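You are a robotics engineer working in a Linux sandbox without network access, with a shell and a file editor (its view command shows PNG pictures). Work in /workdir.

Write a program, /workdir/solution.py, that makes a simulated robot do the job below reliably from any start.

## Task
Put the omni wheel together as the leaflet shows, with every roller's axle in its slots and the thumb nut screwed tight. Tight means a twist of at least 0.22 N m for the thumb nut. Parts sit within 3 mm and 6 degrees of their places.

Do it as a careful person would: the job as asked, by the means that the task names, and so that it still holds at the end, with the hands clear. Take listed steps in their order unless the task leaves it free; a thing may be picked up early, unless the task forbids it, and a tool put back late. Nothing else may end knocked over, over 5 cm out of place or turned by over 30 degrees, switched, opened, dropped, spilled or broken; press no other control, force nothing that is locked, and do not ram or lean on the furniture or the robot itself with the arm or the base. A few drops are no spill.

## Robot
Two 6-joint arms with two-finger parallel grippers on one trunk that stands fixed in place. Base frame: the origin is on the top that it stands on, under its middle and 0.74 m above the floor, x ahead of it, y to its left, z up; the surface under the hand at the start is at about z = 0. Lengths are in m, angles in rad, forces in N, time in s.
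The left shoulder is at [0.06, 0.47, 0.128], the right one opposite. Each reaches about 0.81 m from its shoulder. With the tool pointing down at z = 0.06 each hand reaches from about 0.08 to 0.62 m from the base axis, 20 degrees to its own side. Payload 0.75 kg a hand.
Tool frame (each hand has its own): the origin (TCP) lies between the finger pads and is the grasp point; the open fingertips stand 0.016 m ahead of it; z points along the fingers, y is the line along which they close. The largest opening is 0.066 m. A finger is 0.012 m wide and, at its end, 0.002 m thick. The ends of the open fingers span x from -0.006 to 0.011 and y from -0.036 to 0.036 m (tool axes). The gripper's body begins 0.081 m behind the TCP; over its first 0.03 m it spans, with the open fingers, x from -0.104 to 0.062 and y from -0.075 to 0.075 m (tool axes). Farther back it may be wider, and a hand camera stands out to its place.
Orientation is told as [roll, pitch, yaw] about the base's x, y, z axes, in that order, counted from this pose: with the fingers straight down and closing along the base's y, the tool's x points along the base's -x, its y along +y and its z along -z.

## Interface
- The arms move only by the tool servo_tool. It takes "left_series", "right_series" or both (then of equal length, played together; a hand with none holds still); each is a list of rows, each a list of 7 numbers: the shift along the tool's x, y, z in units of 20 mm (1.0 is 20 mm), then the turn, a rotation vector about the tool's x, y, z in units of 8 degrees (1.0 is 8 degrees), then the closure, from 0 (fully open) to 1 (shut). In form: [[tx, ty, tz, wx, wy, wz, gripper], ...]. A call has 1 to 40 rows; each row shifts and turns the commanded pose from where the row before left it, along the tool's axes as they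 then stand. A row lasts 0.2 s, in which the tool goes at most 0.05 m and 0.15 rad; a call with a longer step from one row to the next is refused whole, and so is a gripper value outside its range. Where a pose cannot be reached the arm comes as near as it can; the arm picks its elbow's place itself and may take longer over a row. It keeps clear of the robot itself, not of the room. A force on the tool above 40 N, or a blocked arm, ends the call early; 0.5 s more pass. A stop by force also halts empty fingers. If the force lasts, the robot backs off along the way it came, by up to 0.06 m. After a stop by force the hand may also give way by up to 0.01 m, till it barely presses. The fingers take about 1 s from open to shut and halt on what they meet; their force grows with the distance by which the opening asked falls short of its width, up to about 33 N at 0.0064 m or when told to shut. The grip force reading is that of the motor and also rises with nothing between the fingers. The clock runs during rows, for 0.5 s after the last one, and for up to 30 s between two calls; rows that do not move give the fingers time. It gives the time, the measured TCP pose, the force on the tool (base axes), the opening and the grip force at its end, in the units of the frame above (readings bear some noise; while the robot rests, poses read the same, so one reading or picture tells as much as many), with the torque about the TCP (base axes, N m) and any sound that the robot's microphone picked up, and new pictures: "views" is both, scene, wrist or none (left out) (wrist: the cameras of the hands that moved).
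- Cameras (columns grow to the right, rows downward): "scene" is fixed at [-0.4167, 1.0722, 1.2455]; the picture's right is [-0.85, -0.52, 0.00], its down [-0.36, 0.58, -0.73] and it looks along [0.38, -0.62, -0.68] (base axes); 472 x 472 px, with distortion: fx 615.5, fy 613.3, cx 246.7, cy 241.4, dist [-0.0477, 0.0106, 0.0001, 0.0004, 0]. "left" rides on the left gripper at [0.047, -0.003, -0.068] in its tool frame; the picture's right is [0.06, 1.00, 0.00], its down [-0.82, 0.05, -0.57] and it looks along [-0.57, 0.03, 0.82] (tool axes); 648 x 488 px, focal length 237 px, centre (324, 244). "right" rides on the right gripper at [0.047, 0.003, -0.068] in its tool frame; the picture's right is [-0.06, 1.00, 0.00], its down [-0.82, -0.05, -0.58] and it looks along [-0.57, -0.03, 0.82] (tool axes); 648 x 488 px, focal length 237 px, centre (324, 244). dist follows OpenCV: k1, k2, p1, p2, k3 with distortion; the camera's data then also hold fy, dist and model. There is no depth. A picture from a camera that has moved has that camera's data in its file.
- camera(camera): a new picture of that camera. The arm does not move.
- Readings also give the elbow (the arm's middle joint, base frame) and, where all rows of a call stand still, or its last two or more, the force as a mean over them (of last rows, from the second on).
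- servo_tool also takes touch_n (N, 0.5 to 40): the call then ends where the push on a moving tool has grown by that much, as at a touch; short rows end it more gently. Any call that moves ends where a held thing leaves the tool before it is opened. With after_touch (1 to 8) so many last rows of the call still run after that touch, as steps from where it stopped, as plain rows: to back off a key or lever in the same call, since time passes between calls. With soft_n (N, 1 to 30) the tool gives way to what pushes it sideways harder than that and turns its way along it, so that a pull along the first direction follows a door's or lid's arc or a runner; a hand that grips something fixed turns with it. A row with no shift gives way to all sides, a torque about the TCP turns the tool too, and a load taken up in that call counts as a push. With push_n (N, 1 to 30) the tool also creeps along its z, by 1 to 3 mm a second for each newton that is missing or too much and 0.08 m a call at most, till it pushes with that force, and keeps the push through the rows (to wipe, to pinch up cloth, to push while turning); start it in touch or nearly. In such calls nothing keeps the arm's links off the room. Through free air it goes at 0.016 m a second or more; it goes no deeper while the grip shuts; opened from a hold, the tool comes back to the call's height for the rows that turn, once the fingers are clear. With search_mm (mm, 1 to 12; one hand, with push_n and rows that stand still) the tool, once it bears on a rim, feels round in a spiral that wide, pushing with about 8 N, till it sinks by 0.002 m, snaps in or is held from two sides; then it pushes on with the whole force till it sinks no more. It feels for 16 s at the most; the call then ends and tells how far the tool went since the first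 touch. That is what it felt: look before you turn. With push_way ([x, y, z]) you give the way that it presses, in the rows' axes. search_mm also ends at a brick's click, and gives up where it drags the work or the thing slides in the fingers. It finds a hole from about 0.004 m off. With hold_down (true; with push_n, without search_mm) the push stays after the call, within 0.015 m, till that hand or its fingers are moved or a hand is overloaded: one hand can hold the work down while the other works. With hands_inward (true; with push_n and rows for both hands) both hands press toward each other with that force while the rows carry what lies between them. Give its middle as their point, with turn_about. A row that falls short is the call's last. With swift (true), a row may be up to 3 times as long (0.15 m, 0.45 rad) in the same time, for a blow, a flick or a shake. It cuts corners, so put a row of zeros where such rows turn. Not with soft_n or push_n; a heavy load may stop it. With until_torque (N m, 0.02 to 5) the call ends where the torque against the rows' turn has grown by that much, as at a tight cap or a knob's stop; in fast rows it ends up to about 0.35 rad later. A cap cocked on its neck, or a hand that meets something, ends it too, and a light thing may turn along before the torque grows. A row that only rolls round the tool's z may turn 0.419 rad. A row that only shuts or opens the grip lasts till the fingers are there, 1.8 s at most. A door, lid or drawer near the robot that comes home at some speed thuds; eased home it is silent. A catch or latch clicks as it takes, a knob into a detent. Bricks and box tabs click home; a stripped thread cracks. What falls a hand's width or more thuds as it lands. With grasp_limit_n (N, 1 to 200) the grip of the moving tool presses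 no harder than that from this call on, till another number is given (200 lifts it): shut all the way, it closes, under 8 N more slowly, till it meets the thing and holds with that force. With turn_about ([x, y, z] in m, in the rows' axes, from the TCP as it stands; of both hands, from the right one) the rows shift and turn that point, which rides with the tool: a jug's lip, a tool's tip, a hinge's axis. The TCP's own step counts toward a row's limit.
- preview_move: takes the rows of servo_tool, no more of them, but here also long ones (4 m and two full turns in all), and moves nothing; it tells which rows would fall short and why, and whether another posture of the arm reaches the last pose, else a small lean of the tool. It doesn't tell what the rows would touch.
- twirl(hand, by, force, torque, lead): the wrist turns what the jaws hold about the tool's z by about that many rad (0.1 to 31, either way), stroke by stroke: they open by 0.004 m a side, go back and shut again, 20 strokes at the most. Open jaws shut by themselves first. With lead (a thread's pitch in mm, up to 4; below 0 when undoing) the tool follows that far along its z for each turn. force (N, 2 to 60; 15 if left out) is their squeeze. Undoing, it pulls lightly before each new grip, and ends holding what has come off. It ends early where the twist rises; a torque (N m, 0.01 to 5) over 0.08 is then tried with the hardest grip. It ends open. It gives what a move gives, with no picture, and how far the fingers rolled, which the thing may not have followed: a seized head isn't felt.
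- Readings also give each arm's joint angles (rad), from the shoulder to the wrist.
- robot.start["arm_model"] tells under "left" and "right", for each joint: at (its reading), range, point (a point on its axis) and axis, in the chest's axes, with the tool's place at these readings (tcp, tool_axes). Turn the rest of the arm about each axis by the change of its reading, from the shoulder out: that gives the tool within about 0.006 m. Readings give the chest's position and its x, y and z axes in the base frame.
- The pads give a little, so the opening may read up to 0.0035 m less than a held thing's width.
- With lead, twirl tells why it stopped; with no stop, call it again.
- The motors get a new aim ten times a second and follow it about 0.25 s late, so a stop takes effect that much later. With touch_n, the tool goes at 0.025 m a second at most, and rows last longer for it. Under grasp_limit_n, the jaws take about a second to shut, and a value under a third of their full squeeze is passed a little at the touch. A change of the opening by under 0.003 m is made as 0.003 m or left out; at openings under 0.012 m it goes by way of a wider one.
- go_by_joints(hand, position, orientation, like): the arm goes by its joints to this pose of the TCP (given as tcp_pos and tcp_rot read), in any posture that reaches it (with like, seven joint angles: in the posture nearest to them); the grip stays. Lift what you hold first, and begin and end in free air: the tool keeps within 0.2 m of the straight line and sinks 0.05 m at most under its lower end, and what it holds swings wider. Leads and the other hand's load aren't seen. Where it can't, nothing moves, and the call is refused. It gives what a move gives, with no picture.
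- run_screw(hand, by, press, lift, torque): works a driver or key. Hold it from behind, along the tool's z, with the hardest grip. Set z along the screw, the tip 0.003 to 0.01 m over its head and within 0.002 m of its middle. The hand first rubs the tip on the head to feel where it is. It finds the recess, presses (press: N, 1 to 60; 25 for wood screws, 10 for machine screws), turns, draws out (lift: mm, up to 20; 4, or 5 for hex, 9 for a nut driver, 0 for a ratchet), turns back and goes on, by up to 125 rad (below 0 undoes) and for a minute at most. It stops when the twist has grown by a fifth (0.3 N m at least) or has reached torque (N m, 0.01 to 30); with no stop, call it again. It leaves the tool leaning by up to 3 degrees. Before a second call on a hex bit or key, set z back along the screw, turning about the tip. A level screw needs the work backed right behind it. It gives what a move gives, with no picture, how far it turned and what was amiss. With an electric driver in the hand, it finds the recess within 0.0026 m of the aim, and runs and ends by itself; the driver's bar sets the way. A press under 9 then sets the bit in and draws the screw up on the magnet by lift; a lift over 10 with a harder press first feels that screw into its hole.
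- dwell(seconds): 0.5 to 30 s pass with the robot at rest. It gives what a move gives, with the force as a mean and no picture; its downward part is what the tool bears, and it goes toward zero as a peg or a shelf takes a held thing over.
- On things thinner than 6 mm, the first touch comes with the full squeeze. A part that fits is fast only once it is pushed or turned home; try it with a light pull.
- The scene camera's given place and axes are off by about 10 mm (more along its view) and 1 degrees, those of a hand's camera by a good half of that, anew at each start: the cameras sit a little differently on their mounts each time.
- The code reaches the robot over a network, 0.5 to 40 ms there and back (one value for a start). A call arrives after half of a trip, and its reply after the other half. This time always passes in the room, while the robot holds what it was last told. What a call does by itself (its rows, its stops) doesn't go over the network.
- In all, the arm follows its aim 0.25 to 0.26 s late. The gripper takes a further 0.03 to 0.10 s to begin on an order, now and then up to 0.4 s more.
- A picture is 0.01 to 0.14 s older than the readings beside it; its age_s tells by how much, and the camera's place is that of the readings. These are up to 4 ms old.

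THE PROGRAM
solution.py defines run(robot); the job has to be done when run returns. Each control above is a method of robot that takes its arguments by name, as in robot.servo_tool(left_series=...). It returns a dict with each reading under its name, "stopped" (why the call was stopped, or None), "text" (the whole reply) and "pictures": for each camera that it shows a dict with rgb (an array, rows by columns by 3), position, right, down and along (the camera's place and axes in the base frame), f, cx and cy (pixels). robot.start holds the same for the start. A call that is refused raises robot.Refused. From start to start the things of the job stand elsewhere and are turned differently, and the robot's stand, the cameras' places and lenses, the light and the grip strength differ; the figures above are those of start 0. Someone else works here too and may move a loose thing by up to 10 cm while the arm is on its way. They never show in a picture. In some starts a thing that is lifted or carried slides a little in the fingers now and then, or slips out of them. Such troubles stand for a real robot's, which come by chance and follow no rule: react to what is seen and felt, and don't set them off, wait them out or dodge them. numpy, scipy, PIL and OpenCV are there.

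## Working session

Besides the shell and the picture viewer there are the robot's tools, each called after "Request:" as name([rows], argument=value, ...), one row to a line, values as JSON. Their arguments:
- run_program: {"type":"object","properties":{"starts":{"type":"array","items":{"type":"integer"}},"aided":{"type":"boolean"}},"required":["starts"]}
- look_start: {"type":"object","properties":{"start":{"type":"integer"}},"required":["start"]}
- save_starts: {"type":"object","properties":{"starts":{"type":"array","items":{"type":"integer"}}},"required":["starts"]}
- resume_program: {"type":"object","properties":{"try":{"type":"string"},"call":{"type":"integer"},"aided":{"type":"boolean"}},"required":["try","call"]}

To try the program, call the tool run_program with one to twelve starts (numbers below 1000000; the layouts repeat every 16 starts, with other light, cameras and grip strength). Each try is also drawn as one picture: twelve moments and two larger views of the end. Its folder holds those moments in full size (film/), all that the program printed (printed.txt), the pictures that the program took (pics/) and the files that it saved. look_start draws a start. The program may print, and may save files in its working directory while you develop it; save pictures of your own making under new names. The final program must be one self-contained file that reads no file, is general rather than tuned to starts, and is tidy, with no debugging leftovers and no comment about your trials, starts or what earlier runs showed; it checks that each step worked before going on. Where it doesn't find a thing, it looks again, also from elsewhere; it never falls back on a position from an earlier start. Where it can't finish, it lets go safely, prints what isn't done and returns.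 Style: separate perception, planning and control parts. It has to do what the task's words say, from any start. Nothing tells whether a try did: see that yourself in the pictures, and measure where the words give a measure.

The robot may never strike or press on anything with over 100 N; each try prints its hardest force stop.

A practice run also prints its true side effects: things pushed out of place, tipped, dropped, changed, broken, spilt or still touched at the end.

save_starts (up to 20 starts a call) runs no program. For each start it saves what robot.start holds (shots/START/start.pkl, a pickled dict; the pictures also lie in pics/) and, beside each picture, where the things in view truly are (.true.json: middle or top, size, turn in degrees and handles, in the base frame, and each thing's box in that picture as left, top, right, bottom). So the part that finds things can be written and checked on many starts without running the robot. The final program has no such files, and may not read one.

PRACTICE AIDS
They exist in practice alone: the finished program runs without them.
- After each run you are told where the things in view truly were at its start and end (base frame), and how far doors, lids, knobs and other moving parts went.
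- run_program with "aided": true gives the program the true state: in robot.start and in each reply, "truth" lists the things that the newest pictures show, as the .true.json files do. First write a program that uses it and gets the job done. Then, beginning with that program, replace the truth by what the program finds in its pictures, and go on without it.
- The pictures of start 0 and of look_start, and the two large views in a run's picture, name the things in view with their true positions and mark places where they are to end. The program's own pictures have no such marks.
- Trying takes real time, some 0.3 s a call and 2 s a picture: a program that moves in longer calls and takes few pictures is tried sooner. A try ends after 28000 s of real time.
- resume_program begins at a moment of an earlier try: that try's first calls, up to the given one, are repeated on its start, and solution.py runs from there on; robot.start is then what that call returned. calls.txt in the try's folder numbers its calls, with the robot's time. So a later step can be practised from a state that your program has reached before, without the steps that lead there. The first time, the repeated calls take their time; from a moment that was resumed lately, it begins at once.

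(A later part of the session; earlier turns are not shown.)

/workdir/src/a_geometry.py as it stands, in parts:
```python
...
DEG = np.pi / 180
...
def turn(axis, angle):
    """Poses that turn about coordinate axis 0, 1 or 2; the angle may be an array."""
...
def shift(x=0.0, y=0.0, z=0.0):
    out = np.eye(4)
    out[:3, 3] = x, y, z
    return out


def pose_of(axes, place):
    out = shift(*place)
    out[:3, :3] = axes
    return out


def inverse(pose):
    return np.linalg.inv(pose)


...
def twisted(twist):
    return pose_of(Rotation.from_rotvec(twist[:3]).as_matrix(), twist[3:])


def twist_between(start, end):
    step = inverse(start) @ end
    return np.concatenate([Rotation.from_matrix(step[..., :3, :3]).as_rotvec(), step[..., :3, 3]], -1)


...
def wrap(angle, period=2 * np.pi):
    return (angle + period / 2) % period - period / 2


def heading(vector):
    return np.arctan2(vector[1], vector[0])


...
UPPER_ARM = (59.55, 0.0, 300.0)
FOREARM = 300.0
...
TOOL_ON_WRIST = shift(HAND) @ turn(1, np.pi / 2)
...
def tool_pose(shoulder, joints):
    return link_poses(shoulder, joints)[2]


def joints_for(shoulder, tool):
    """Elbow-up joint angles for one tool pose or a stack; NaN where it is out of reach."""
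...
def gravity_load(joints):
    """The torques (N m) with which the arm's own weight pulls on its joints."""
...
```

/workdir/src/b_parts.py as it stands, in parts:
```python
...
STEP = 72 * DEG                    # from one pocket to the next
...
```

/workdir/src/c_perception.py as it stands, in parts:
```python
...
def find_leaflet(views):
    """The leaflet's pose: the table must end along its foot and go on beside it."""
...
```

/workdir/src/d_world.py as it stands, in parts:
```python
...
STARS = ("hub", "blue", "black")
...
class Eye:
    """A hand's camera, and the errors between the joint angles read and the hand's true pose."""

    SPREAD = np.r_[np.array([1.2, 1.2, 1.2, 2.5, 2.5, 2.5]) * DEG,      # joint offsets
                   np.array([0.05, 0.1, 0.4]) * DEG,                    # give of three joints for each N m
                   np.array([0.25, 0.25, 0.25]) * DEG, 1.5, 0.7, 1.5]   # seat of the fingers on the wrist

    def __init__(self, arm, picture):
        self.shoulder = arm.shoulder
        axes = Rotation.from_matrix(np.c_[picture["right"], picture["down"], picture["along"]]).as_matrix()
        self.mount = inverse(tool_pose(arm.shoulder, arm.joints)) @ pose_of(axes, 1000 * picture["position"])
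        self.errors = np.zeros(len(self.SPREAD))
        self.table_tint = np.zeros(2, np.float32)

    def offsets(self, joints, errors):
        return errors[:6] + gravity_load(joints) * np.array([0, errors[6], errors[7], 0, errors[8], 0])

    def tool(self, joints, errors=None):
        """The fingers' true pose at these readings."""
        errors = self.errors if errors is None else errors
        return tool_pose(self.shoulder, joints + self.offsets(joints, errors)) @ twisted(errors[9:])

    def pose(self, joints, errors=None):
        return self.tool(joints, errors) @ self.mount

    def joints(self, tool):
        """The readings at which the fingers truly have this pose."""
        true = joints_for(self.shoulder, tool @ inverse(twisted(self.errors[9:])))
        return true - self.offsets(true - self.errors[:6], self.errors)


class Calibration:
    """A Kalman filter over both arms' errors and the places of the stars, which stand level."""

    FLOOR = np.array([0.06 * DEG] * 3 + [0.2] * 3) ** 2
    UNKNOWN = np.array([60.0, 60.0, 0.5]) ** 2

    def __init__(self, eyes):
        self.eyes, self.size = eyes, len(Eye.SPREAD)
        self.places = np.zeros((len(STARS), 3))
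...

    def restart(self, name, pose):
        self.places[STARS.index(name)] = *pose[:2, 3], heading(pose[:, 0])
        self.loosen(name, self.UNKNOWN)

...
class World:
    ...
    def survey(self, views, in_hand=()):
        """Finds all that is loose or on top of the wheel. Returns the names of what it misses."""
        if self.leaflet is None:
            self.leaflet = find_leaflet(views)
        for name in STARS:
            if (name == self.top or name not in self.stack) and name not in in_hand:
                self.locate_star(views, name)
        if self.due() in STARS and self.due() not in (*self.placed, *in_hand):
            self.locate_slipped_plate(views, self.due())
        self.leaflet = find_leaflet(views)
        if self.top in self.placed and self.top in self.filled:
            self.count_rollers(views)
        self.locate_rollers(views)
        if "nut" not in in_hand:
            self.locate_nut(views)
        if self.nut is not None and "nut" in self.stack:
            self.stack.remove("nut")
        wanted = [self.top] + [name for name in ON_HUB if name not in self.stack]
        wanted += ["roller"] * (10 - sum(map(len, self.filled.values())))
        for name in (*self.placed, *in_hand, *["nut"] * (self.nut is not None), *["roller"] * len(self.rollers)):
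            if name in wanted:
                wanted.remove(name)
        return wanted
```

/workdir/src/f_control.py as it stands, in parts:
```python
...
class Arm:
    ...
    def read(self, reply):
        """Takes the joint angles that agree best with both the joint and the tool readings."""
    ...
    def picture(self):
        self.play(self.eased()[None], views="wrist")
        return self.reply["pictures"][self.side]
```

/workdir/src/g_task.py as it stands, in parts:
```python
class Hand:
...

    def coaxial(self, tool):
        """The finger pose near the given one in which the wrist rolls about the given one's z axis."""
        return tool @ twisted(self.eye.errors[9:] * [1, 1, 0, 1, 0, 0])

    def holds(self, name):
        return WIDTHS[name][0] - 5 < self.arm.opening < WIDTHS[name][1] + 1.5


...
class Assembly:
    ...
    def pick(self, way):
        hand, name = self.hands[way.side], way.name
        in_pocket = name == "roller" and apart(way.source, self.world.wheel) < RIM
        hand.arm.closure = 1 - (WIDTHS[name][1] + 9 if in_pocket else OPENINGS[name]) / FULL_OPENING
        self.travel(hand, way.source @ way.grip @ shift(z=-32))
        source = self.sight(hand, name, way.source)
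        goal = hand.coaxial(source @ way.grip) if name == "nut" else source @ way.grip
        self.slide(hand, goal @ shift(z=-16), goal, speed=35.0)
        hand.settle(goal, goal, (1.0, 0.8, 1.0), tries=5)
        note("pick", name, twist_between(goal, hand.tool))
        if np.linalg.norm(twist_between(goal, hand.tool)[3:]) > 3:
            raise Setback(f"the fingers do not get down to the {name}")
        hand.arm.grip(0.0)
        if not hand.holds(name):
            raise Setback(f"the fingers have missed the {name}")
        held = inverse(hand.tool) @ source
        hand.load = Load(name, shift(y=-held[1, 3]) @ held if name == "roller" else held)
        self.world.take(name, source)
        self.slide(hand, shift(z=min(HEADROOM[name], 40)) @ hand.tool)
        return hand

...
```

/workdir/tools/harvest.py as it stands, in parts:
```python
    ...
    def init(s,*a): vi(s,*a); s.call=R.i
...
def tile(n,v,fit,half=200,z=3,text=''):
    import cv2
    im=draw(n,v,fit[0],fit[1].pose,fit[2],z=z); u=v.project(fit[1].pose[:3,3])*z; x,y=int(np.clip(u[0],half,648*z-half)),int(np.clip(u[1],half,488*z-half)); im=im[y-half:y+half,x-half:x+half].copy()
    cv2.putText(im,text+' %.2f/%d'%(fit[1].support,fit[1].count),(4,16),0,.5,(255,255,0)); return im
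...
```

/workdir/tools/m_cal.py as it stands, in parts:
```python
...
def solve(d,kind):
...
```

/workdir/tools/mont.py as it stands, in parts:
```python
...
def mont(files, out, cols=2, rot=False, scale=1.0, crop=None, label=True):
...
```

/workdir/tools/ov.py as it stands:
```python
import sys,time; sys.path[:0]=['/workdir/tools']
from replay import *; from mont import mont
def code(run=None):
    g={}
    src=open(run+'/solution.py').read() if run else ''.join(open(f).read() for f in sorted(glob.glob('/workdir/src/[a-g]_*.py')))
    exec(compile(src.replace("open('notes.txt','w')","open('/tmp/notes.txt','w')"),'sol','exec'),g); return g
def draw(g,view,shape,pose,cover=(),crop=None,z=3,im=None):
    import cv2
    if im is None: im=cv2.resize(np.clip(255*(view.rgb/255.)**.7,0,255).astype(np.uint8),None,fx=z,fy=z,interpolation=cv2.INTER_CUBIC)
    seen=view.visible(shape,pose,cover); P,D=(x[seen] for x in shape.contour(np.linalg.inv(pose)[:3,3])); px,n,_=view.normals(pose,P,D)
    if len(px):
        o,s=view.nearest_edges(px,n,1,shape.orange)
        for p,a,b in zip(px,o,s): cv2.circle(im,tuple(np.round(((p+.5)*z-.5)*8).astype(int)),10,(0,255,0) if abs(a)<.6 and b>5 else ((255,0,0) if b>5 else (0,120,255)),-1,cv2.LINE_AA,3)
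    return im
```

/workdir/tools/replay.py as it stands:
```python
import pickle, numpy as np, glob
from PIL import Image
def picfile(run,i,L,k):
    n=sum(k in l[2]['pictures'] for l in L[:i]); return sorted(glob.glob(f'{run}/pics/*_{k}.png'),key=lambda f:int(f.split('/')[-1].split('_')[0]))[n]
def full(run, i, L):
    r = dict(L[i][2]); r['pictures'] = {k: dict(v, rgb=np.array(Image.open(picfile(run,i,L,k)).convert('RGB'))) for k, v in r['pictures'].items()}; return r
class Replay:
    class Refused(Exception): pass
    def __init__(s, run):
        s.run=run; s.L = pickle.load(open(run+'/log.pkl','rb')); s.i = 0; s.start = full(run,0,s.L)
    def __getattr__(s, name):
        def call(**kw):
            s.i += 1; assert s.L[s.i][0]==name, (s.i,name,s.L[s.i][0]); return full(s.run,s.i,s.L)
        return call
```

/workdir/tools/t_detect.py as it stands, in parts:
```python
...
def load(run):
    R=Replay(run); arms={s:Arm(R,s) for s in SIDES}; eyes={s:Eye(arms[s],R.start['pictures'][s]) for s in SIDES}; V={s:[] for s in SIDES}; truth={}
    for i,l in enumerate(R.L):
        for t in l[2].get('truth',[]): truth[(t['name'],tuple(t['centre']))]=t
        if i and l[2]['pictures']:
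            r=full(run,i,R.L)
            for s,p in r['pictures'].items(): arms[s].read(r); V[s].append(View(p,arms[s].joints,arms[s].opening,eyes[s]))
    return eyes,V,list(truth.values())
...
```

```bash
cd /workdir/tools; cat > o.py <<'E'
from m_cal import *
for s,side,d in sets:
    M,ev,p=solve(d,'go'); st=pickle.load(open(f'../runs/025_start{s}/log.pkl','rb'))[0][2]
    print(s,side,len(d),'%.0f'%ev,'rms',np.sqrt((M**2).mean(0))*[57.3,57.3,57.3,1,1,1],'base',p[-6:]*[.3,.3,0,2,2,2],'seat',p[-12:-6]*[.25,.25,.25,1.5,.7,1.5],d[0]['shoulder'])
    if side=='right': print('    ',st['chest position'],st['chest axes'],st['arm_model']['left']['point'][:2],st['arm_model']['left']['axis'][:2],st['arm_model']['right']['point'][:2])
E
python3 o.py
```

```text
0 left 26 211 rms [0.13 0.16 0.16 0.48 0.52 0.27] base [ 0.03 -0.34  0.   -3.8   0.25 -1.92] seat [ 0.19  0.03 -0.04  0.86  0.06 -1.29] [ 60.1 469.9 128. ]
0 right 39 331 rms [0.06 0.09 0.31 0.58 0.66 0.29] base [-0.06 -0.41  0.    1.97  0.57 -0.8 ] seat [-0.16 -0.01  0.03  0.98 -0.44 -0.46] [  60.1 -470.1  128. ]
     [0.0001, -0.0001, 0.128] [[1.0, -0.0002, 0.0], [0.0002, 1.0, 0.0], [0.0, 0.0, 1.0]] [[0.06, 0.47, -0.048], [0.06, 0.47, 0.0]] [[0.0, 0.0, -1.0], [0.6687, 0.7435, 0.0]] [[0.06, -0.47, -0.048], [0.06, -0.47, 0.0]]
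1 left 30 238 rms [0.05 0.1  0.3  0.65 0.37 0.22] base [-0.05  0.34  0.    3.1  -0.74 -0.16] seat [ 0.16 -0.03  0.03  0.69  0.26 -0.33] [ 60.  470.2 127.8]
1 right 40 386 rms [0.12 0.24 0.31 0.95 0.72 0.5 ] base [ 0.14 -0.09  0.    5.13  0.59  0.4 ] seat [-0.18  0.03 -0.02  0.88  0.29 -0.17] [  60.  -469.8  127.8]
     [0.0, 0.0002, 0.1278] [[1.0, -0.0002, 0.0], [0.0002, 1.0, 0.0], [0.0, 0.0, 1.0]] [[0.06, 0.47, -0.048], [0.06, 0.47, 0.0]] [[0.0, 0.0, -1.0], [0.443, 0.8965, 0.0]] [[0.06, -0.47, -0.048], [0.06, -0.47, 0.0]]
2 left 40 336 rms [0.31 0.28 0.21 0.91 1.45 0.88] base [ 0.05  0.18  0.    6.83 -0.96 -0.35] seat [ 0.17 -0.02  0.01  1.11  0.13 -0.28] [ 59.9 470.  128. ]
2 right 38 297 rms [0.07 0.17 0.16 0.84 0.91 0.81] base [ 0.12  0.25  0.    3.55 -1.34  0.46] seat [-0.2   0.03  0.01  0.95  0.    0.2 ] [  59.9 -470.   128. ]
     [-0.0001, -0.0, 0.128] [[1.0, -0.0002, 0.0], [0.0002, 1.0, 0.0], [0.0, 0.0, 1.0]] [[0.06, 0.47, -0.048], [0.06, 0.47, 0.0]] [[0.0, 0.0, -1.0], [0.4806, 0.877, 0.0]] [[0.06, -0.47, -0.048], [0.06, -0.47, 0.0]]
4 left 32 262 rms [0.07 0.06 0.31 0.45 0.6  0.23] base [ 0.25 -0.09 -0.   -1.41 -0.93 -0.6 ] seat [ 0.18 -0.01  0.05  0.82  0.12  0.41] [ 59.9 470.1 128.1]
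4 right 39 350 rms [0.07 0.08 0.3  0.63 0.75 0.37] base [-0.14 -0.28  0.    0.22 -0.08 -2.96] seat [-0.21  0.01 -0.02  1.05 -0.08 -0.57] [  59.9 -469.9  128.1]
     [-0.0001, 0.0001, 0.1281] [[1.0, -0.0002, 0.0], [0.0002, 1.0, 0.0], [0.0, 0.0, 1.0]] [[0.06, 0.47, -0.048], [0.06, 0.47, 0.0]] [[0.0, 0.0, -1.0], [0.7679, 0.6406, 0.0]] [[0.06, -0.47, -0.048], [0.06, -0.47, 0.0]]
6 left 51 386 rms [0.11 0.09 0.3  0.34 0.84 0.25] base [-0.19  0.23 -0.    3.84  2.39  1.03] seat [ 0.15 -0.04 -0.04  1.02  0.16 -0.3 ] [ 59.9 470.  127.9]
6 right 24 233 rms [0.07 0.21 0.24 0.39 0.74 0.38] base [-0.08 -0.16  0.    5.54  1.85  0.42] seat [-0.13  0.03 -0.01  0.92  0.23  0.44] [  59.9 -470.   127.9]
     [-0.0001, 0.0, 0.1279] [[1.0, 0.0, 0.0], [0.0, 1.0, 0.0], [0.0, 0.0, 1.0]] [[0.06, 0.47, -0.048], [0.06, 0.47, 0.0]] [[0.0, 0.0, -1.0], [0.2565, 0.9665, 0.0]] [[0.06, -0.47, -0.048], [0.06, -0.47, 0.0]]
10 left 27 240 rms [0.2  0.2  0.41 0.55 0.75 0.55] base [ 0.33  0.13 -0.    2.3  -2.18 -1.58] seat [ 0.17  0.    0.    0.74 -0.38  1.36] [ 60.  470.1 128.1]
10 right 57 465 rms [0.17 0.24 0.37 0.75 0.72 0.62] base [ 0.12 -0.22 -0.   -3.52 -1.83  0.9 ] seat [-0.13 -0.03  0.05  0.65 -0.05  0.24] [  60.  -469.9  128.1]
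     [-0.0, 0.0001, 0.1281] [[1.0, -0.0002, 0.0], [0.0002, 1.0, 0.0], [0.0, 0.0, 1.0]] [[0.06, 0.47, -0.048], [0.06, 0.47, 0.0]] [[0.0, 0.0, -1.0], [0.8215, 0.5702, 0.0]] [[0.06, -0.47, -0.048], [0.06, -0.47, 0.0]]
12 left 33 186 rms [0.17 0.16 0.3  0.32 0.32 0.34] base [ 0.41 -0.04  0.    1.4  -4.49 -1.51] seat [0.17 0.01 0.01 0.87 0.01 0.57] [ 59.8 470.  128.2]
12 right 27 150 rms [0.21 0.29 0.14 0.54 0.28 0.85] base [-0.56 -0.13 -0.    3.69 -0.02 -2.9 ] seat [-0.12 -0.06  0.01  0.81 -0.04 -0.65] [  59.8 -470.   128.2]
     [-0.0002, -0.0, 0.1282] [[1.0, 0.0, 0.0], [0.0, 1.0, 0.0], [0.0, 0.0, 1.0]] [[0.06, 0.47, -0.048], [0.06, 0.47, 0.0]] [[0.0, 0.0, -1.0], [0.6709, 0.7415, 0.0]] [[0.06, -0.47, -0.048], [0.06, -0.47, 0.0]]
14 left 33 262 rms [0.25 0.17 0.34 0.39 0.57 0.38] base [ 0.06  0.32  0.   -3.15  1.33  1.24] seat [ 0.21  0.02  0.02  0.85 -0.05  0.21] [ 59.9 470.  127.9]
14 right 33 297 rms [0.15 0.17 0.39 0.63 0.78 0.44] base [ 0.04 -0.22  0.   -1.08 -2.07 -0.39] seat [-0.18 -0.    0.01  0.82 -0.24 -0.29] [  59.9 -470.   127.9]
     [-0.0001, 0.0, 0.1279] [[1.0, -0.0002, 0.0], [0.0002, 1.0, 0.0], [0.0, 0.0, 1.0]] [[0.06, 0.47, -0.048], [0.06, 0.47, 0.0]] [[0.0, 0.0, -1.0], [0.7834, 0.6215, 0.0]] [[0.06, -0.47, -0.048], [0.06, -0.47, 0.0]]
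```

```bash
cd /workdir/tools; cat > m_cal2.py <<'E'
from m_cal import *
def tw(v): return twisted(np.asarray(v,float))
def solve2(d,P):
    # P: prior sds
    T=[]
    for x in d:
        t=x['truth']; yaw=heading(x['seen'][:,0]); T.append(shift(*1000*np.array(t['centre'][:2]),x['base'])@turn(2,yaw+wrap(t['yaw']*DEG-yaw,STEP/2)))
    W=np.array([np.linalg.cholesky(np.linalg.inv(np.linalg.inv(x['cert'])+np.diag(np.array([.06*DEG,.06*DEG,.4*DEG,.4,.4,.2])**2))).T for x in d])
    Q=np.array([x['joints'] for x in d]);T=np.array(T);C=np.array([x['mount']@x['pose'] for x in d]); G=gravity_load(Q)
    sd=np.r_[np.array([1.2,1.2,1.2,2.5,2.5,2.5])*DEG, np.array(P.get('give',[0,.1,.2,0,.6,0]))*DEG, .1*DEG,.1*DEG,.1*DEG,.3,.5,1.5, np.array(P.get('tilt',[0,0]))*DEG,0,P.get('base',[0,0,0]),
       np.array(P.get('etw',[0,0,0]))*DEG,P.get('el',[0,0,0]),np.array(P.get('wtw',[0,0,0]))*DEG,P.get('wl',[0,0,0]),np.array(P.get('lash',[0]*6))*DEG,np.array(P.get('sin',[0]*6))*DEG,np.array(P.get('sin',[0]*6))*DEG,P.get('f',0)]
    on=sd>0; sg=1 if d[0]['side']=='left' else -1
    def miss(x):
        p=np.zeros(len(sd)); p[on]=x*sd[on]
        q=(Q+p[:6]+G*p[6:12]+np.tanh(G/.05)*p[36:42]+np.sin(Q)*p[42:48]+np.cos(Q)*p[48:54]).T
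        e=shift(*d[0]['shoulder'])@tw(p[18:24])@turn(2,q[0])@turn(1,q[1])@shift(*UPPER_ARM)@tw(p[24:30])@turn(1,q[2]-np.pi/2)
        t=e@shift(FOREARM)@turn(0,q[3])@tw(p[30:36])@turn(1,q[4])@turn(0,q[5])@TOOL_ON_WRIST@tw(p[12:18]+[.17*DEG*sg,0,0,.87,0,0])
        return twist_between(T,t@C)
    r=least_squares(lambda p:np.r_[(W@miss(p)[...,None]).ravel(),p],np.zeros(on.sum()),loss='soft_l1',f_scale=2)
    J=r.jac; return miss(r.x),2*r.cost+np.linalg.slogdet(J.T@J)[1],r.x
if __name__=='__main__':
  B=dict(tilt=[.25,.25],base=[3,3,2])
  for name,P in dict(none={},base=B,links=dict(el=[2,0,2],wl=[2,0,0]),linksall=dict(el=[2,2,2],wl=[2,2,2],etw=[.3,0,.3],wtw=[0,0,.3]),base_links={**B,'el':[2,0,2],'wl':[2,0,0]},
     base_all={**B,**dict(el=[2,2,2],wl=[2,2,2],etw=[.3,0,.3],wtw=[0,0,.3])},base_lash={**B,'lash':[0,.2,.2,.3,.3,0]},base_sin={**B,'sin':[.4]*6},base_nogive={**B,'give':[0]*6}).items():
    R=[solve2(d,P) for _,_,d in sets]; M=np.vstack([r[0] for r in R])
    print(name,'evid %.0f'%sum(r[1] for r in R),'rms',np.sqrt((M**2).mean(0))*[57.3,57.3,57.3,1,1,1],'med',np.median(abs(M),0)*[57.3,57.3,57.3,1,1,1]); print('   mean',np.mean([r[2] for r in R],0)[6:]); print('   sd  ',np.std([r[2] for r in R],0)[6:])
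E
python3 m_cal2.py
```

```text
none evid 7780 rms [0.22 0.23 0.34 1.   1.07 0.68] med [0.12 0.12 0.26 0.55 0.63 0.28]
   mean [-0.11 -0.07  0.05 -0.02 -0.25  0.01  0.28 -0.09 -0.16]
   sd   [0.43 0.67 0.43 0.7  0.5  0.03 0.86 0.73 0.58]
base evid 4463 rms [0.16 0.18 0.3  0.63 0.76 0.52] med [0.05 0.06 0.21 0.35 0.43 0.19]
   mean [ 0.01  0.29 -0.11  0.05 -0.01  0.01  0.06 -0.   -0.07  0.11 -0.13  0.5  -0.19  0.02]
   sd   [0.12 0.35 0.18 0.24 0.24 0.03 0.35 0.4  0.37 0.91 0.92 1.16 0.68 0.49]
links evid 7222 rms [0.21 0.22 0.34 0.97 1.   0.71] med [0.1  0.11 0.25 0.51 0.52 0.29]
   mean [-0.12  0.11  0.01 -0.01 -0.21  0.01  0.06 -0.07 -0.12  0.08 -0.02  0.09]
   sd   [0.37 0.55 0.48 0.68 0.47 0.03 0.61 0.76 0.9  0.3  1.09 0.62]
linksall evid 6369 rms [0.19 0.21 0.33 0.79 0.99 0.68] med [0.07 0.08 0.24 0.44 0.48 0.27]
   mean [-0.15  0.2  -0.09 -0.01 -0.14  0.01 -0.12 -0.01 -0.33 -0.27 -0.26  0.14 -0.33  0.05 -0.01  0.    0.21 -0.36]
   sd   [0.35 0.51 0.51 0.49 0.42 0.03 0.61 0.64 1.27 0.68 0.57 0.33 1.14 0.94 0.38 0.53 0.46 0.92]
base_links evid 4491 rms [0.16 0.18 0.3  0.64 0.75 0.53] med [0.05 0.05 0.2  0.35 0.42 0.2 ]
   mean [-0.02  0.28 -0.07  0.02 -0.    0.01  0.03 -0.02 -0.08  0.12 -0.13  0.47 -0.23  0.04  0.01 -0.03 -0.06]
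   sd   [0.14 0.43 0.2  0.25 0.22 0.03 0.35 0.41 0.42 0.9  0.95 1.14 0.68 0.54 0.21 0.33 0.24]
base_all evid 4580 rms [0.16 0.18 0.3  0.61 0.72 0.52] med [0.04 0.05 0.21 0.33 0.38 0.19]
   mean [-0.03  0.31 -0.08  0.02 -0.02  0.01  0.02 -0.02 -0.1   0.14 -0.1   0.51 -0.25 -0.11 -0.01 -0.02  0.04  0.08  0.04  0.03 -0.08 -0.07  0.01]
   sd   [0.15 0.39 0.29 0.2  0.26 0.03 0.42 0.42 0.72 0.9  0.96 1.18 0.64 0.52 0.49 0.24 0.21 0.33 0.36 0.25 0.23 0.14 0.46]
base_lash evid 4564 rms [0.16 0.18 0.3  0.63 0.75 0.52] med [0.05 0.06 0.21 0.34 0.43 0.19]
   mean [ 0.    0.3  -0.1   0.07 -0.05  0.01  0.04 -0.02 -0.15  0.03 -0.09  0.5  -0.19 -0.03 -0.01 -0.01 -0.05 -0.02]
   sd   [0.12 0.33 0.25 0.23 0.23 0.03 0.34 0.4  0.41 0.97 0.9  1.16 0.67 0.55 0.05 0.06 0.1  0.14]
base_sin evid 4604 rms [0.16 0.18 0.29 0.61 0.71 0.52] med [0.05 0.05 0.2  0.32 0.38 0.18]
   mean [ 0.13  0.32 -0.18  0.02 -0.04  0.01  0.08  0.01 -0.21  0.06 -0.06  0.46 -0.18 -0.07 -0.05 -0.2  -0.21  0.09 -0.04  0.09 -0.1   0.12  0.01  0.4   0.04  0.04]
   sd   [0.19 0.46 0.36 0.26 0.25 0.03 0.38 0.39 0.46 0.97 0.9  1.1  0.67 0.58 0.54 0.4  0.51 0.16 0.46 0.19 0.29 0.55 0.29 0.77 0.33 0.2 ]
base_nogive evid 4380 rms [0.16 0.18 0.3  0.65 0.76 0.52] med [0.05 0.05 0.21 0.37 0.42 0.2 ]
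   mean [ 0.06 -0.04  0.01  0.1  -0.01 -0.04  0.11 -0.11  0.46 -0.2   0.05]
   sd   [0.25 0.22 0.03 0.36 0.39 0.34 0.92 0.87 1.14 0.69 0.54]
```

```bash
cd /workdir/tools; cat > o.py <<'E'
from m_cal2 import *
P=dict(tilt=[.25,.25],base=[3,3,2],give=[0]*6)
rows=[]
for s,side,d in sets:
    M,ev,p=solve2(d,P)
    for x,m in zip(d,M):
        dist=np.linalg.norm(x['pose'][:3,3]); C=np.linalg.inv(x['cert'])+np.diag(np.array([.06*DEG,.06*DEG,.4*DEG,.4,.4,.2])**2)
        chi=m@np.linalg.inv(C)@m; rows.append([dist,chi,*m*[57.3,57.3,57.3,1,1,1]])
        if chi>28: print(s,side,x['i'],x['name'],'%.2f/%d'%(x['sup'],x['count']),'dist %.0f'%dist,'chi %.0f'%chi,m*[57.3,57.3,57.3,1,1,1],np.sqrt(np.diag(np.linalg.inv(x['cert'])))*[57.3,57.3,57.3,1,1,1])
rows=np.array(rows)
for lo,hi in((0,130),(130,170),(170,250),(250,350),(350,900)):
    r=rows[(rows[:,0]>lo)&(rows[:,0]<hi)]; print(lo,hi,len(r),'chi med %.1f'%np.median(r[:,1]),np.sqrt((r[:,2:]**2).mean(0)))
E
python3 o.py
```

```text
1 right 20 hub 0.92/414 dist 390 chi 37 [ 0.15 -0.03  0.44  2.55 -0.49 -0.48] [0.14 0.13 0.1  0.26 0.17 0.38]
1 right 20 hub 0.76/241 dist 445 chi 36 [ 0.18 -0.13  0.46  3.02  0.35 -0.4 ] [0.22 0.18 0.16 0.76 0.38 0.82]
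1 right 329 black 0.88/292 dist 127 chi 42 [-0.01 -0.06 -0.44 -2.35 -0.93 -0.25] [0.12 0.13 0.04 0.04 0.04 0.08]
6 left 430 black 0.84/184 dist 126 chi 36 [-0.   -0.03  0.31  0.37  2.28  0.29] [0.11 0.13 0.05 0.04 0.04 0.08]
0 130 42 chi med 6.3 [0.04 0.05 0.28 0.67 0.8  0.19]
130 170 191 chi med 5.2 [0.05 0.06 0.29 0.53 0.65 0.22]
170 250 105 chi med 4.5 [0.07 0.07 0.32 0.54 0.68 0.23]
250 350 44 chi med 5.7 [0.25 0.31 0.36 0.6  0.65 0.48]
350 900 187 chi med 3.4 [0.24 0.26 0.29 0.81 0.92 0.82]
```

```bash
cd /workdir; python3 - <<'E'
p='src/d_world.py'; s=open(p).read()
a=s.index('    SPREAD = np.r_['); b=s.index('class Calibration:')
s=s[:a]+'''    SPREAD = np.r_[np.array([1.2, 1.2, 1.2, 2.5, 2.5, 2.5]) * DEG,      # joint offsets
                   np.array([0.27, 0.27, 0.01]) * DEG, 3.5, 2.5, 1.6,   # seat of the arm on the trunk
                   np.array([0.1, 0.1, 0.2]) * DEG, 0.4, 0.5, 1.2]      # seat of the fingers on the wrist

    def __init__(self, arm, picture):
        self.shoulder = arm.shoulder
        axes = Rotation.from_matrix(np.c_[picture["right"], picture["down"], picture["along"]]).as_matrix()
        self.mount = inverse(tool_pose(arm.shoulder, arm.joints)) @ pose_of(axes, 1000 * picture["position"])
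        self.errors = np.r_[np.zeros(12), np.sign(arm.shoulder[1]) * 0.17 * DEG, 0, 0, 0.87, 0, 0]
        self.table_tint = np.zeros(2, np.float32)

    def base(self, errors):
        return shift(*self.shoulder) @ twisted(errors[6:12])

    def tool(self, joints, errors=None):
        """The fingers' true pose at these readings."""
        errors = self.errors if errors is None else errors
        return self.base(errors) @ tool_pose(np.zeros(3), joints + errors[:6]) @ twisted(errors[12:])

    def pose(self, joints, errors=None):
        return self.tool(joints, errors) @ self.mount

    def joints(self, tool):
        """The readings at which the fingers truly have this pose."""
        wanted = inverse(self.base(self.errors)) @ tool @ inverse(twisted(self.errors[12:]))
        return joints_for(np.zeros(3), wanted) - self.errors[:6]

    def coaxial(self, tool):
        """The finger pose near the given one in which the wrist rolls about the given one's z axis."""
        return tool @ twisted(self.errors[12:] * [1, 1, 0, 1, 0, 0])


'''+s[b:]
s=s.replace('''    def restart(self, name, pose):
''','''    def relax(self):
        """Lets the arms' errors drift a little."""
        rows = np.arange(len(self.eyes) * self.size)
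        self.covariance[rows, rows] += np.tile(Eye.SPREAD / 15, len(self.eyes)) ** 2

    def restart(self, name, pose):
''')
s=s.replace('''            self.leaflet = find_leaflet(views)
        for name in STARS:''','''            self.leaflet = find_leaflet(views)
        self.calibration.relax()
        for name in STARS:''')
open(p,'w').write(s)
p='src/g_task.py'; s=open(p).read()
a=s.index('    def coaxial'); b=s.index('    def holds')
s=s[:a]+s[b:]
s=s.replace('hand.coaxial(','hand.eye.coaxial(')
open(p,'w').write(s)
E
cat > tools/trk.py <<'E'
import pickle,sys,numpy as np
run,name,lo,hi=sys.argv[1],sys.argv[2],int(sys.argv[3]),int(sys.argv[4])
L=pickle.load(open(f'/workdir/runs/{run}/log.pkl','rb')); last=None
for i in range(lo,min(hi+1,len(L))):
    r=L[i][2]; cur=[(t['centre'],t['yaw'],t['tilt']) for t in r.get('truth',[]) if any(n in t['name'] for n in name.split(','))]
    if len(sys.argv)>5:
        s=sys.argv[5]; print(i,r['time_s'],list(L[i][1].values())[:2],r[s+'_tcp_pos'],r[s+'_gripper_width'],r[s+'_ft_force'],cur if cur!=last else '',(r.get('stopped') or '')[:70])
    elif cur!=last: print(i,r['time_s'],cur)
    last=cur
E
python3 tools/trk.py 025_start6 blue 0 200; echo; python3 tools/trk.py 025_start1 black 328 362 right | head -14;  echo; python3 tools/trk.py 025_start10 blue 176 190 right
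```

```text
0 0.0 [([0.35, 0.397, 0.021], 43.0, 0)]
177 349.5 [([0.313, 0.439, 0.021], 43.0, 0)]

328 642.4 [26] [0.2487, -0.2649, 0.0613] 0.0642 [2.8, 5.4, 3.8] [([0.253, -0.268, 0.012], -87.0, 0)] 
329 643.1 [1, 'wrist'] [0.2486, -0.265, 0.0612] 0.0642 [-0.4, -0.1, 0.0]  
330 646.4 [13] [0.2486, -0.265, 0.0292] 0.0642 [1.5, 3.4, 2.1]  
331 647.3 [2] [0.2488, -0.2653, 0.0292] 0.0642 [-0.8, 1.6, 0.9]  
332 648.3 [2] [0.2489, -0.2652, 0.0293] 0.0642 [-1.4, -1.5, -2.1]  
333 649.2 [2] [0.2495, -0.2644, 0.0299] 0.0642 [-1.1, -2.7, -1.4]  
334 650.5 [2] [0.2498, -0.2641, 0.0302] 0.041 [-4.8, -5.4, 0.3]  
335 653.4 [12] [0.2487, -0.2653, 0.0692] 0.041 [1.3, 0.0, -6.2] [([0.252, -0.269, 0.051], -87.0, 0)] 
336 657.6 [18] [0.3121, -0.1191, 0.1245] 0.041 [-3.3, -5.1, -2.0] [([0.315, -0.121, 0.106], -34.0, 1)] 
337 658.4 [1, 'wrist'] [0.3112, -0.1184, 0.1246] 0.041 [-3.4, -2.8, -1.2] [([0.314, -0.12, 0.106], -34.0, 1)] 
338 662.1 [14] [0.2562, 0.0316, 0.1273] 0.041 [0.3, 2.2, -2.5] [([0.26, 0.029, 0.106], -36.0, 1)] 
339 662.9 [1, 'wrist'] [0.2562, 0.0312, 0.1254] 0.041 [9.2, 20.2, 4.6] [([0.26, 0.029, 0.103], -36.0, 0)] 
340 671.7 [40] [0.3217, -0.1152, 0.2252] 0.041 [14.3, 13.5, 3.4] [([0.313, -0.114, 0.207], 120.0, 25)] 
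341 675.0 [14] [0.3236, -0.1474, 0.2429] 0.041 [5.9, 4.5, 0.5] [([0.315, -0.141, 0.227], 71.0, 30)] 

176 344.8 [1, 'wrist'] [0.2766, -0.4489, 0.2812] 0.037 [0.9, 0.2, -0.2] [([0.119, -0.073, 0.021], -108.0, 0)] 
177 351.6 [30] [0.2765, -0.4489, 0.2812] 0.037 [1.3, -0.1, 0.2]  
178 357.0 [24] [0.1277, -0.0753, 0.0765] 0.0521 [2.2, 3.8, 1.3]  
179 357.8 [1, 'wrist'] [0.1281, -0.0754, 0.0765] 0.0521 [1.1, 6.0, 2.0]  
180 360.9 [12] [0.1265, -0.0755, 0.0464] 0.0518 [0.3, 1.0, 2.4]  
181 361.8 [2] [0.1267, -0.0747, 0.0466] 0.0521 [1.7, 10.5, -2.9]  
182 362.7 [2] [0.1267, -0.0746, 0.0468] 0.0521 [1.0, 2.7, -5.3]  
183 363.7 [2] [0.1267, -0.0752, 0.0473] 0.0521 [0.5, -4.6, -9.1]  
184 364.6 [2] [0.1262, -0.0744, 0.0477] 0.0521 [1.4, -1.3, -4.4]  
185 365.9 [2] [0.1256, -0.0739, 0.048] 0.028 [-0.6, -4.3, 0.2] [([0.119, -0.073, 0.021], -109.0, 0)] 
186 368.4 [12] [0.1247, -0.0768, 0.0835] 0.0 [0.9, -2.6, 0.4] [([0.118, -0.077, 0.021], -109.0, 0)] stopped in row 9 (right hand): the held thing left the tool; the comma
187 369.2 ['right', [0.1252396816015217, -0.07466699225752589, 0.09170941035979795]] [0.1247, -0.0768, 0.0835] 0.0 [-0.5, -5.0, -2.8]  
188 370.3 [2] [0.1246, -0.0768, 0.0835] 0.0101 [0.8, 3.6, 1.4]  
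189 373.0 [11] [0.1247, -0.0766, 0.1111] 0.0101 [-0.2, 2.8, -4.8]  
190 374.6 [2] [0.1245, -0.0769, 0.1116] 0.0661 [-0.4, 0.9, -4.4]  
```

```bash
cd /workdir/tools; cat > at.py <<'E'
# replays a run with its own code and hands back (job, views, fits) at chosen calls
from ov import *
class Stop(BaseException): pass
def at(run,calls):
    run='/workdir/runs/'+run; g=code(run); R=Replay(run); fits={}; job=[]
    g['snap']=lambda job:None; g['Recorder'].save=lambda s:None
    fit=g['View'].fit; init=g['Assembly'].__init__; look=g['Hand'].look
    def f(s,shape,start,spread,cover=(),*a,**k):
        r=fit(s,shape,start,spread,cover,*a,**k)
        if R.i in calls: fits.setdefault(R.i,[]).append(dict(view=s,shape=shape,start=start,cover=cover,fit=r,pose=s.pose,name=[n for n,x in g['SHAPES'].items() if x is shape]))
        return r
    def i2(s,r): job.append(s); init(s,r)
    send=g['Arm'].send
    def s2(s,*a,**k):
        if R.i>=max(calls): raise Stop
        return send(s,*a,**k)
    g['View'].fit=f; g['Assembly'].__init__=i2; g['Arm'].send=s2; g['Assembly'].withdraw=lambda s:None
    try: g['run'](R)
    except Stop: pass
    return g,job[0],fits
E
cat > o.py <<'E'
from at import *
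g,job,F=at('025_start1',[337,339]); ims=[]
for i in (337,339):
    f=F[i][0]; print(f['name'],f['fit'].support); ims.append(draw(g,f['view'],f['shape'],f['fit'].pose,z=1))
    print(g['twist_between'](F[337][0]['fit'].pose,f['start'])*[57.3,57.3,57.3,1,1,1],g['twist_between'](F[337][0]['fit'].pose,f['fit'].pose)*[57.3,57.3,57.3,1,1,1])
v=F[339][0]['view']; r=v.fit(f['shape'],F[337][0]['fit'].pose,[.1,.1,.1,5,5,5]); print(r.support,g['twist_between'](F[337][0]['fit'].pose,r.pose)*[57.3,57.3,57.3,1,1,1])
mont(ims,'../view/a.png')
E
python3 o.py
```

```text
Setback: the black is not properly in the hand
339 663s END real 36
['black'] 0.8364312267657993
[-0.3 -0.1  0.  -0.   0.1 -0.1] [ 0. -0.  0.  0.  0.  0.]
['black'] 0.29850746268656714
[ 1.6 -4.8  0.   0.7 -0.7 -6. ] [-0.9 -4.2 -0.5  0.3 -1.1 -5.2]
0.8283582089552238 [-0.2 -0.1 -1.6 -0.  -0.  -3.3]
```

View /workdir/view/a.png

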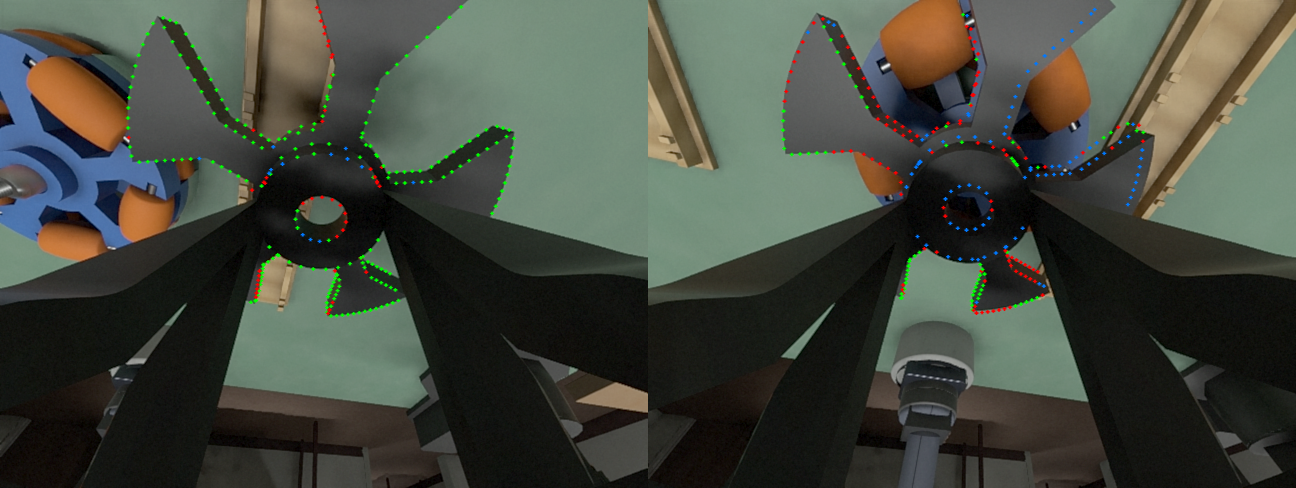

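```bash
cd /workdir; python3 tools/trk.py 025_start4 nut 472 487 right | cut -c1-190; echo; for s in 10 14; do grep -m1 -A16 'next nut' runs/025_start$s/notes.txt | cut -c1-200 | grep -v -e 'star b'; done; python3 tools/trk.py 025_start10 nut 384 400 right | cut -c1-190; python3 tools/trk.py 025_start14 nut,black 429 448 right | cut -c1-210
```

```text
472 915.6 [15, 12.0] [0.3551, 0.0093, 0.0949] 0.0322 [4.4, 7.1, -0.1] [([0.354, 0.011, 0.08], 61.0, 0)] 
473 916.4 ['right', [0.35615992913338546, 0.011158220678928105, 0.11143660596183153]] [0.3551, 0.0093, 0.0948] 0.0322 [14.1, 21.7, 7.8]  
474 917.7 [2] [0.3552, 0.0094, 0.0975] 0.0562 [-12.5, -19.1, -5.9]  
475 918.4 [1, 'wrist'] [0.3552, 0.0094, 0.0977] 0.0562 [-6.9, -11.8, -3.8]  
476 920.0 [3] [0.3552, 0.0095, 0.0978] 0.0562 [-2.7, -5.1, -1.1]  
477 922.1 [8] [0.3549, 0.0088, 0.0938] 0.0562 [15.6, 25.6, 3.9]  
478 923.0 [2] [0.3548, 0.0088, 0.094] 0.0562 [3.5, 4.7, -3.5]  
479 923.9 [2] [0.3546, 0.0087, 0.0945] 0.0562 [16.9, 27.6, 3.3]  
480 924.9 [2] [0.3546, 0.0087, 0.0945] 0.0562 [15.0, 23.2, 1.8]  
481 925.8 [2] [0.3546, 0.0087, 0.0948] 0.0562 [11.6, 19.1, -0.5]  
482 927.1 [2] [0.3548, 0.0088, 0.0949] 0.0322 [19.6, 31.3, 3.3]  
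483 928.5 [4] [0.3547, 0.0088, 0.0952] 0.0322 [-4.1, -7.0, -6.4] [([0.354, 0.01, 0.08], 57.0, 0)] 
484 930.2 [6] [0.3548, 0.0086, 0.0951] 0.0322 [14.5, 22.2, 2.4] [([0.354, 0.01, 0.08], 44.0, 0)] 
485 931.9 [6] [0.3542, 0.0072, 0.0963] 0.0322 [1.5, 1.6, -0.2] [([0.353, 0.009, 0.081], 32.0, 1)] stopped in row 6 (right hand): the force on the tool passed its limit 
486 932.6 ['right', [0.35502563084618116, 0.00854518581056421, 0.11242680930345901]] [0.3544, 0.007, 0.0962] 0.0322 [-12.0, -20.3, -3.9] [([0.354, 0.009, 0.081], 32.0, 1)] 
487 933.4 ['right', [0.3552691102920281, 0.008517177927275195, 0.11240544630265288]] [0.3544, 0.007, 0.0962] 0.0322 [-12.3, -20.1, -4.1] [([0.354, 0.008, 0.08], 32.0, 1)] 

384 760s next nut right 0.32 True
386 767s nut  0.89/90
390 773s pick nut [0.1 0.3 0.2]deg [0.2 0.1 0.2]
395 790s load nut 0.58/34
395 790s nut in hand [-3.9 -0.6 21.2] 21.27
401 798s over [ 0.3  0.1 14.1]
402 801s down [-0.4 -1.2 12.5]
403 806s stroke [-4.3  1.  13. ] F [-2.4 -1.7  7.3] T [-0.16, 0.04, -0.02] roll 2.64 w 0.03 None 
406 809s started nut  0.11/11
406 809s SETBACK the nut is not on the stud
429 813s next nut right 2.34 True
431 819s nut  0.78/80
435 825s pick nut [ 0.6 -0.3 -0.4]deg [-0.1  0.5 -0.6]
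440 843s load nut 0.64/38
440 843s nut in hand [-1.8 -0.1 21. ] 15.36
449 853s over [ 0.8  0.9 14.6]
450 856s down [-0.8 -2.  13.7]
451 862s stroke [-14.7   0.8  12.4] F [ 2.8 -1.2 13.1] T [-0.42, 0.34, 0.04] roll 2.47 w 0.03 None 
454 866s started nut  0.20/18
454 866s SETBACK the nut is not on the stud
384 759.5 [1, 'wrist'] [0.3688, -0.1018, 0.1247] 0.0512 [11.8, 14.5, 3.3] [([0.223, -0.081, 0.007], -149.0, 0)] 
385 766.6 [31] [0.2276, -0.0837, 0.0521] 0.0563 [-1.2, -3.4, 0.4]  
386 767.4 [1, 'wrist'] [0.2275, -0.0838, 0.0521] 0.0563 [1.2, 2.6, 2.1]  
387 770.6 [13] [0.2273, -0.081, 0.0201] 0.0563 [2.6, 4.4, 1.9]  
388 771.5 [2] [0.2266, -0.0813, 0.0196] 0.0563 [6.2, 14.7, -2.0]  
389 772.5 [2] [0.2264, -0.0818, 0.0194] 0.0563 [5.3, 13.3, -4.8]  
390 773.4 [2] [0.2265, -0.0816, 0.0206] 0.0563 [5.9, 12.8, -4.8]  
391 774.7 [2] [0.2265, -0.0815, 0.0209] 0.0322 [2.1, 4.5, -0.1]  
392 777.5 [11] [0.2262, -0.0814, 0.0504] 0.0322 [4.2, 6.6, -3.4] [([0.223, -0.081, 0.037], -149.0, 0)] 
393 786.1 [40] [0.3445, -0.0963, 0.1378] 0.0322 [-13.0, -16.5, -6.5] [([0.341, -0.094, 0.124], 40.0, 1)] 
394 789.3 [13] [0.3686, -0.1024, 0.1115] 0.0322 [0.2, 1.0, 0.1] [([0.365, -0.101, 0.098], 75.0, 0)] 
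395 790.0 [1, 'wrist'] [0.3682, -0.1022, 0.1115] 0.0322 [-5.3, -6.2, -3.6]  
396 792.9 [11] [0.3654, -0.1006, 0.108] 0.0322 [3.2, 5.6, -2.1] [([0.366, -0.102, 0.093], 76.0, 21)] 
397 793.8 [2] [0.3654, -0.1007, 0.108] 0.0322 [4.4, 9.2, -2.0]  
398 794.8 [2] [0.3654, -0.1009, 0.1081] 0.0322 [6.1, 10.4, -2.8]  
399 795.7 [2] [0.3657, -0.1016, 0.1083] 0.0322 [6.2, 10.4, -4.2] [([0.366, -0.103, 0.093], 76.0, 21)] 
400 796.8 [2] [0.3654, -0.1015, 0.1088] 0.0322 [4.6, 6.8, -5.3] [([0.366, -0.103, 0.094], 76.0, 21)] 
429 813.3 [1, 'wrist'] [0.3702, -0.0197, 0.1232] 0.051 [-5.1, -5.2, -6.2] [([0.364, 0.003, 0.06], 45.0, 0), ([0.053, -0.088, 0.007], -124.0, 0)] 
430 818.4 [21] [0.0582, -0.0897, 0.0527] 0.0561 [0.4, 1.0, -2.2]  
431 819.1 [1, 'wrist'] [0.0582, -0.0896, 0.0528] 0.0561 [0.0, 0.3, -3.8]  
432 822.4 [13] [0.0582, -0.0884, 0.0207] 0.0561 [0.8, 5.0, 2.0]  
433 823.3 [2] [0.058, -0.0899, 0.0195] 0.0561 [0.7, 7.5, -0.1]  
434 824.2 [2] [0.058, -0.0917, 0.0197] 0.0561 [0.6, 0.9, -5.3]  
435 825.2 [2] [0.0577, -0.0894, 0.0212] 0.0561 [-0.5, -8.1, -5.0]  
436 826.5 [2] [0.0583, -0.0891, 0.0217] 0.0321 [0.8, -6.9, 0.7] [([0.364, 0.003, 0.06], 45.0, 0), ([0.053, -0.087, 0.007], -124.0, 0)] 
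437 829.3 [11] [0.0587, -0.0894, 0.0522] 0.0321 [-1.1, 3.3, -5.3] [([0.364, 0.003, 0.06], 45.0, 0), ([0.053, -0.087, 0.038], -124.0, 0)] 
438 837.9 [40] [0.3023, -0.0485, 0.2575] 0.0321 [-13.3, -23.7, -15.4] [([0.364, 0.003, 0.06], 45.0, 0), ([0.3, -0.046, 0.243], 47.0, 1)] 
439 842.0 [18] [0.3667, 0.0014, 0.1088] 0.0321 [12.9, 18.1, 5.9] [([0.364, 0.003, 0.06], 45.0, 0), ([0.365, 0.004, 0.095], 86.0, 1)] 
440 842.8 [1, 'wrist'] [0.3662, 0.0016, 0.112] 0.0321 [-12.4, -20.4, -8.2] [([0.364, 0.003, 0.06], 45.0, 0), ([0.365, 0.004, 0.098], 86.0, 1)] 
441 845.7 [11] [0.3645, 0.0029, 0.1061] 0.0321 [11.1, 21.1, 4.7] [([0.364, 0.003, 0.06], 45.0, 0), ([0.366, 0.006, 0.093], 86.0, 15)] 
442 846.7 [2] [0.3634, 0.0021, 0.1061] 0.0321 [4.2, 8.4, -3.3] [([0.364, 0.003, 0.06], 45.0, 0), ([0.365, 0.005, 0.092], 86.0, 15)] 
443 847.6 [2] [0.3635, 0.0017, 0.1061] 0.0321 [8.7, 15.6, -1.8] [([0.364, 0.003, 0.06], 45.0, 0), ([0.365, 0.004, 0.093], 86.0, 15)] 
444 848.5 [2] [0.3633, 0.0009, 0.106] 0.0321 [6.8, 12.3, -3.3]  
445 849.5 [2] [0.3645, 0.0024, 0.1105] 0.0321 [-0.4, -4.7, -9.8] [([0.364, 0.003, 0.06], 45.0, 0), ([0.366, 0.005, 0.097], 86.0, 15)] 
446 850.6 [2] [0.3644, 0.0028, 0.1064] 0.0321 [-10.4, -19.8, -2.2] [([0.364, 0.003, 0.06], 45.0, 0), ([0.366, 0.006, 0.093], 86.0, 15)] 
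447 851.6 [2] [0.3643, 0.0027, 0.1063] 0.0321 [9.3, 17.4, 2.0] [([0.364, 0.003, 0.06], 45.0, 0), ([0.366, 0.005, 0.093], 86.0, 15)] 
448 852.5 [2] [0.3637, 0.0018, 0.1059] 0.0321 [6.7, 12.6, -1.6] [([0.364, 0.003, 0.06], 45.0, 0), ([0.365, 0.005, 0.092], 86.0, 15)] 
```

```bash
cd /workdir/tools; grep -h 'nut in hand' ../runs/025_start*/notes.txt | head -30 | tr '\n' ';'; cat > o.py <<'E'
from at import *
import cv2
out=[]
for s in sys.argv[1:]:
    run=f'025_start{s}'
    calls=[int(l.split()[0]) for l in open(f'../runs/{run}/notes.txt') if 'load nut' in l][:1]
    g,job,F=at(run,calls); f=F[calls[0]][0]; v=f['view']; hand=[h for h in job.hands.values() if h.load][0]
    L=job.robot._r.L; t=[t for t in L[calls[0]][2]['truth'] if t['name']=='thumb nut'][0]
    true=g['shift'](*1000*np.array(t['centre'])-[0,0,7])@g['turn'](2,t['yaw']*np.pi/180)
    out.append(dict(run=run,rgb=v.rgb,f=v.focal,c=v.centre,mount=v.eye.mount,opening=v.opening,fit=f['fit'].pose,start=f['start'],campose=f['pose'],t=t,tint=v.eye.table_tint))
pickle.dump(out,open(f'/tmp/nut{sys.argv[1]}.pkl','wb'))
E
(python3 o.py 0 1 4 >/dev/null & python3 o.py 6 10 14 > /dev/null; wait); cat > o2.py <<'E'
from ov import *
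import cv2
D=pickle.load(open('/tmp/nut0.pkl','rb'))+pickle.load(open('/tmp/nut6.pkl','rb'))
mont([np.clip(255*(d['rgb']/255.)**.6,0,255).astype(np.uint8) for d in D],'../view/a.png',cols=3,crop=(240,130,410,280),scale=2.6)
E
python3 o2.py
```

```text
334 671s nut in hand [-2.4 -0.3 21.3] 18.56;389 774s nut in hand [-0.7  0.2 20.7] 0.54;395 790s nut in hand [-3.9 -0.6 21.2] 21.27;440 843s nut in hand [-1.8 -0.1 21. ] 15.36;371 718s nut in hand [-0.7  0.  21. ] 0.87;411 796s nut in hand [-1.3 -0.  19.5] 0.10;
```

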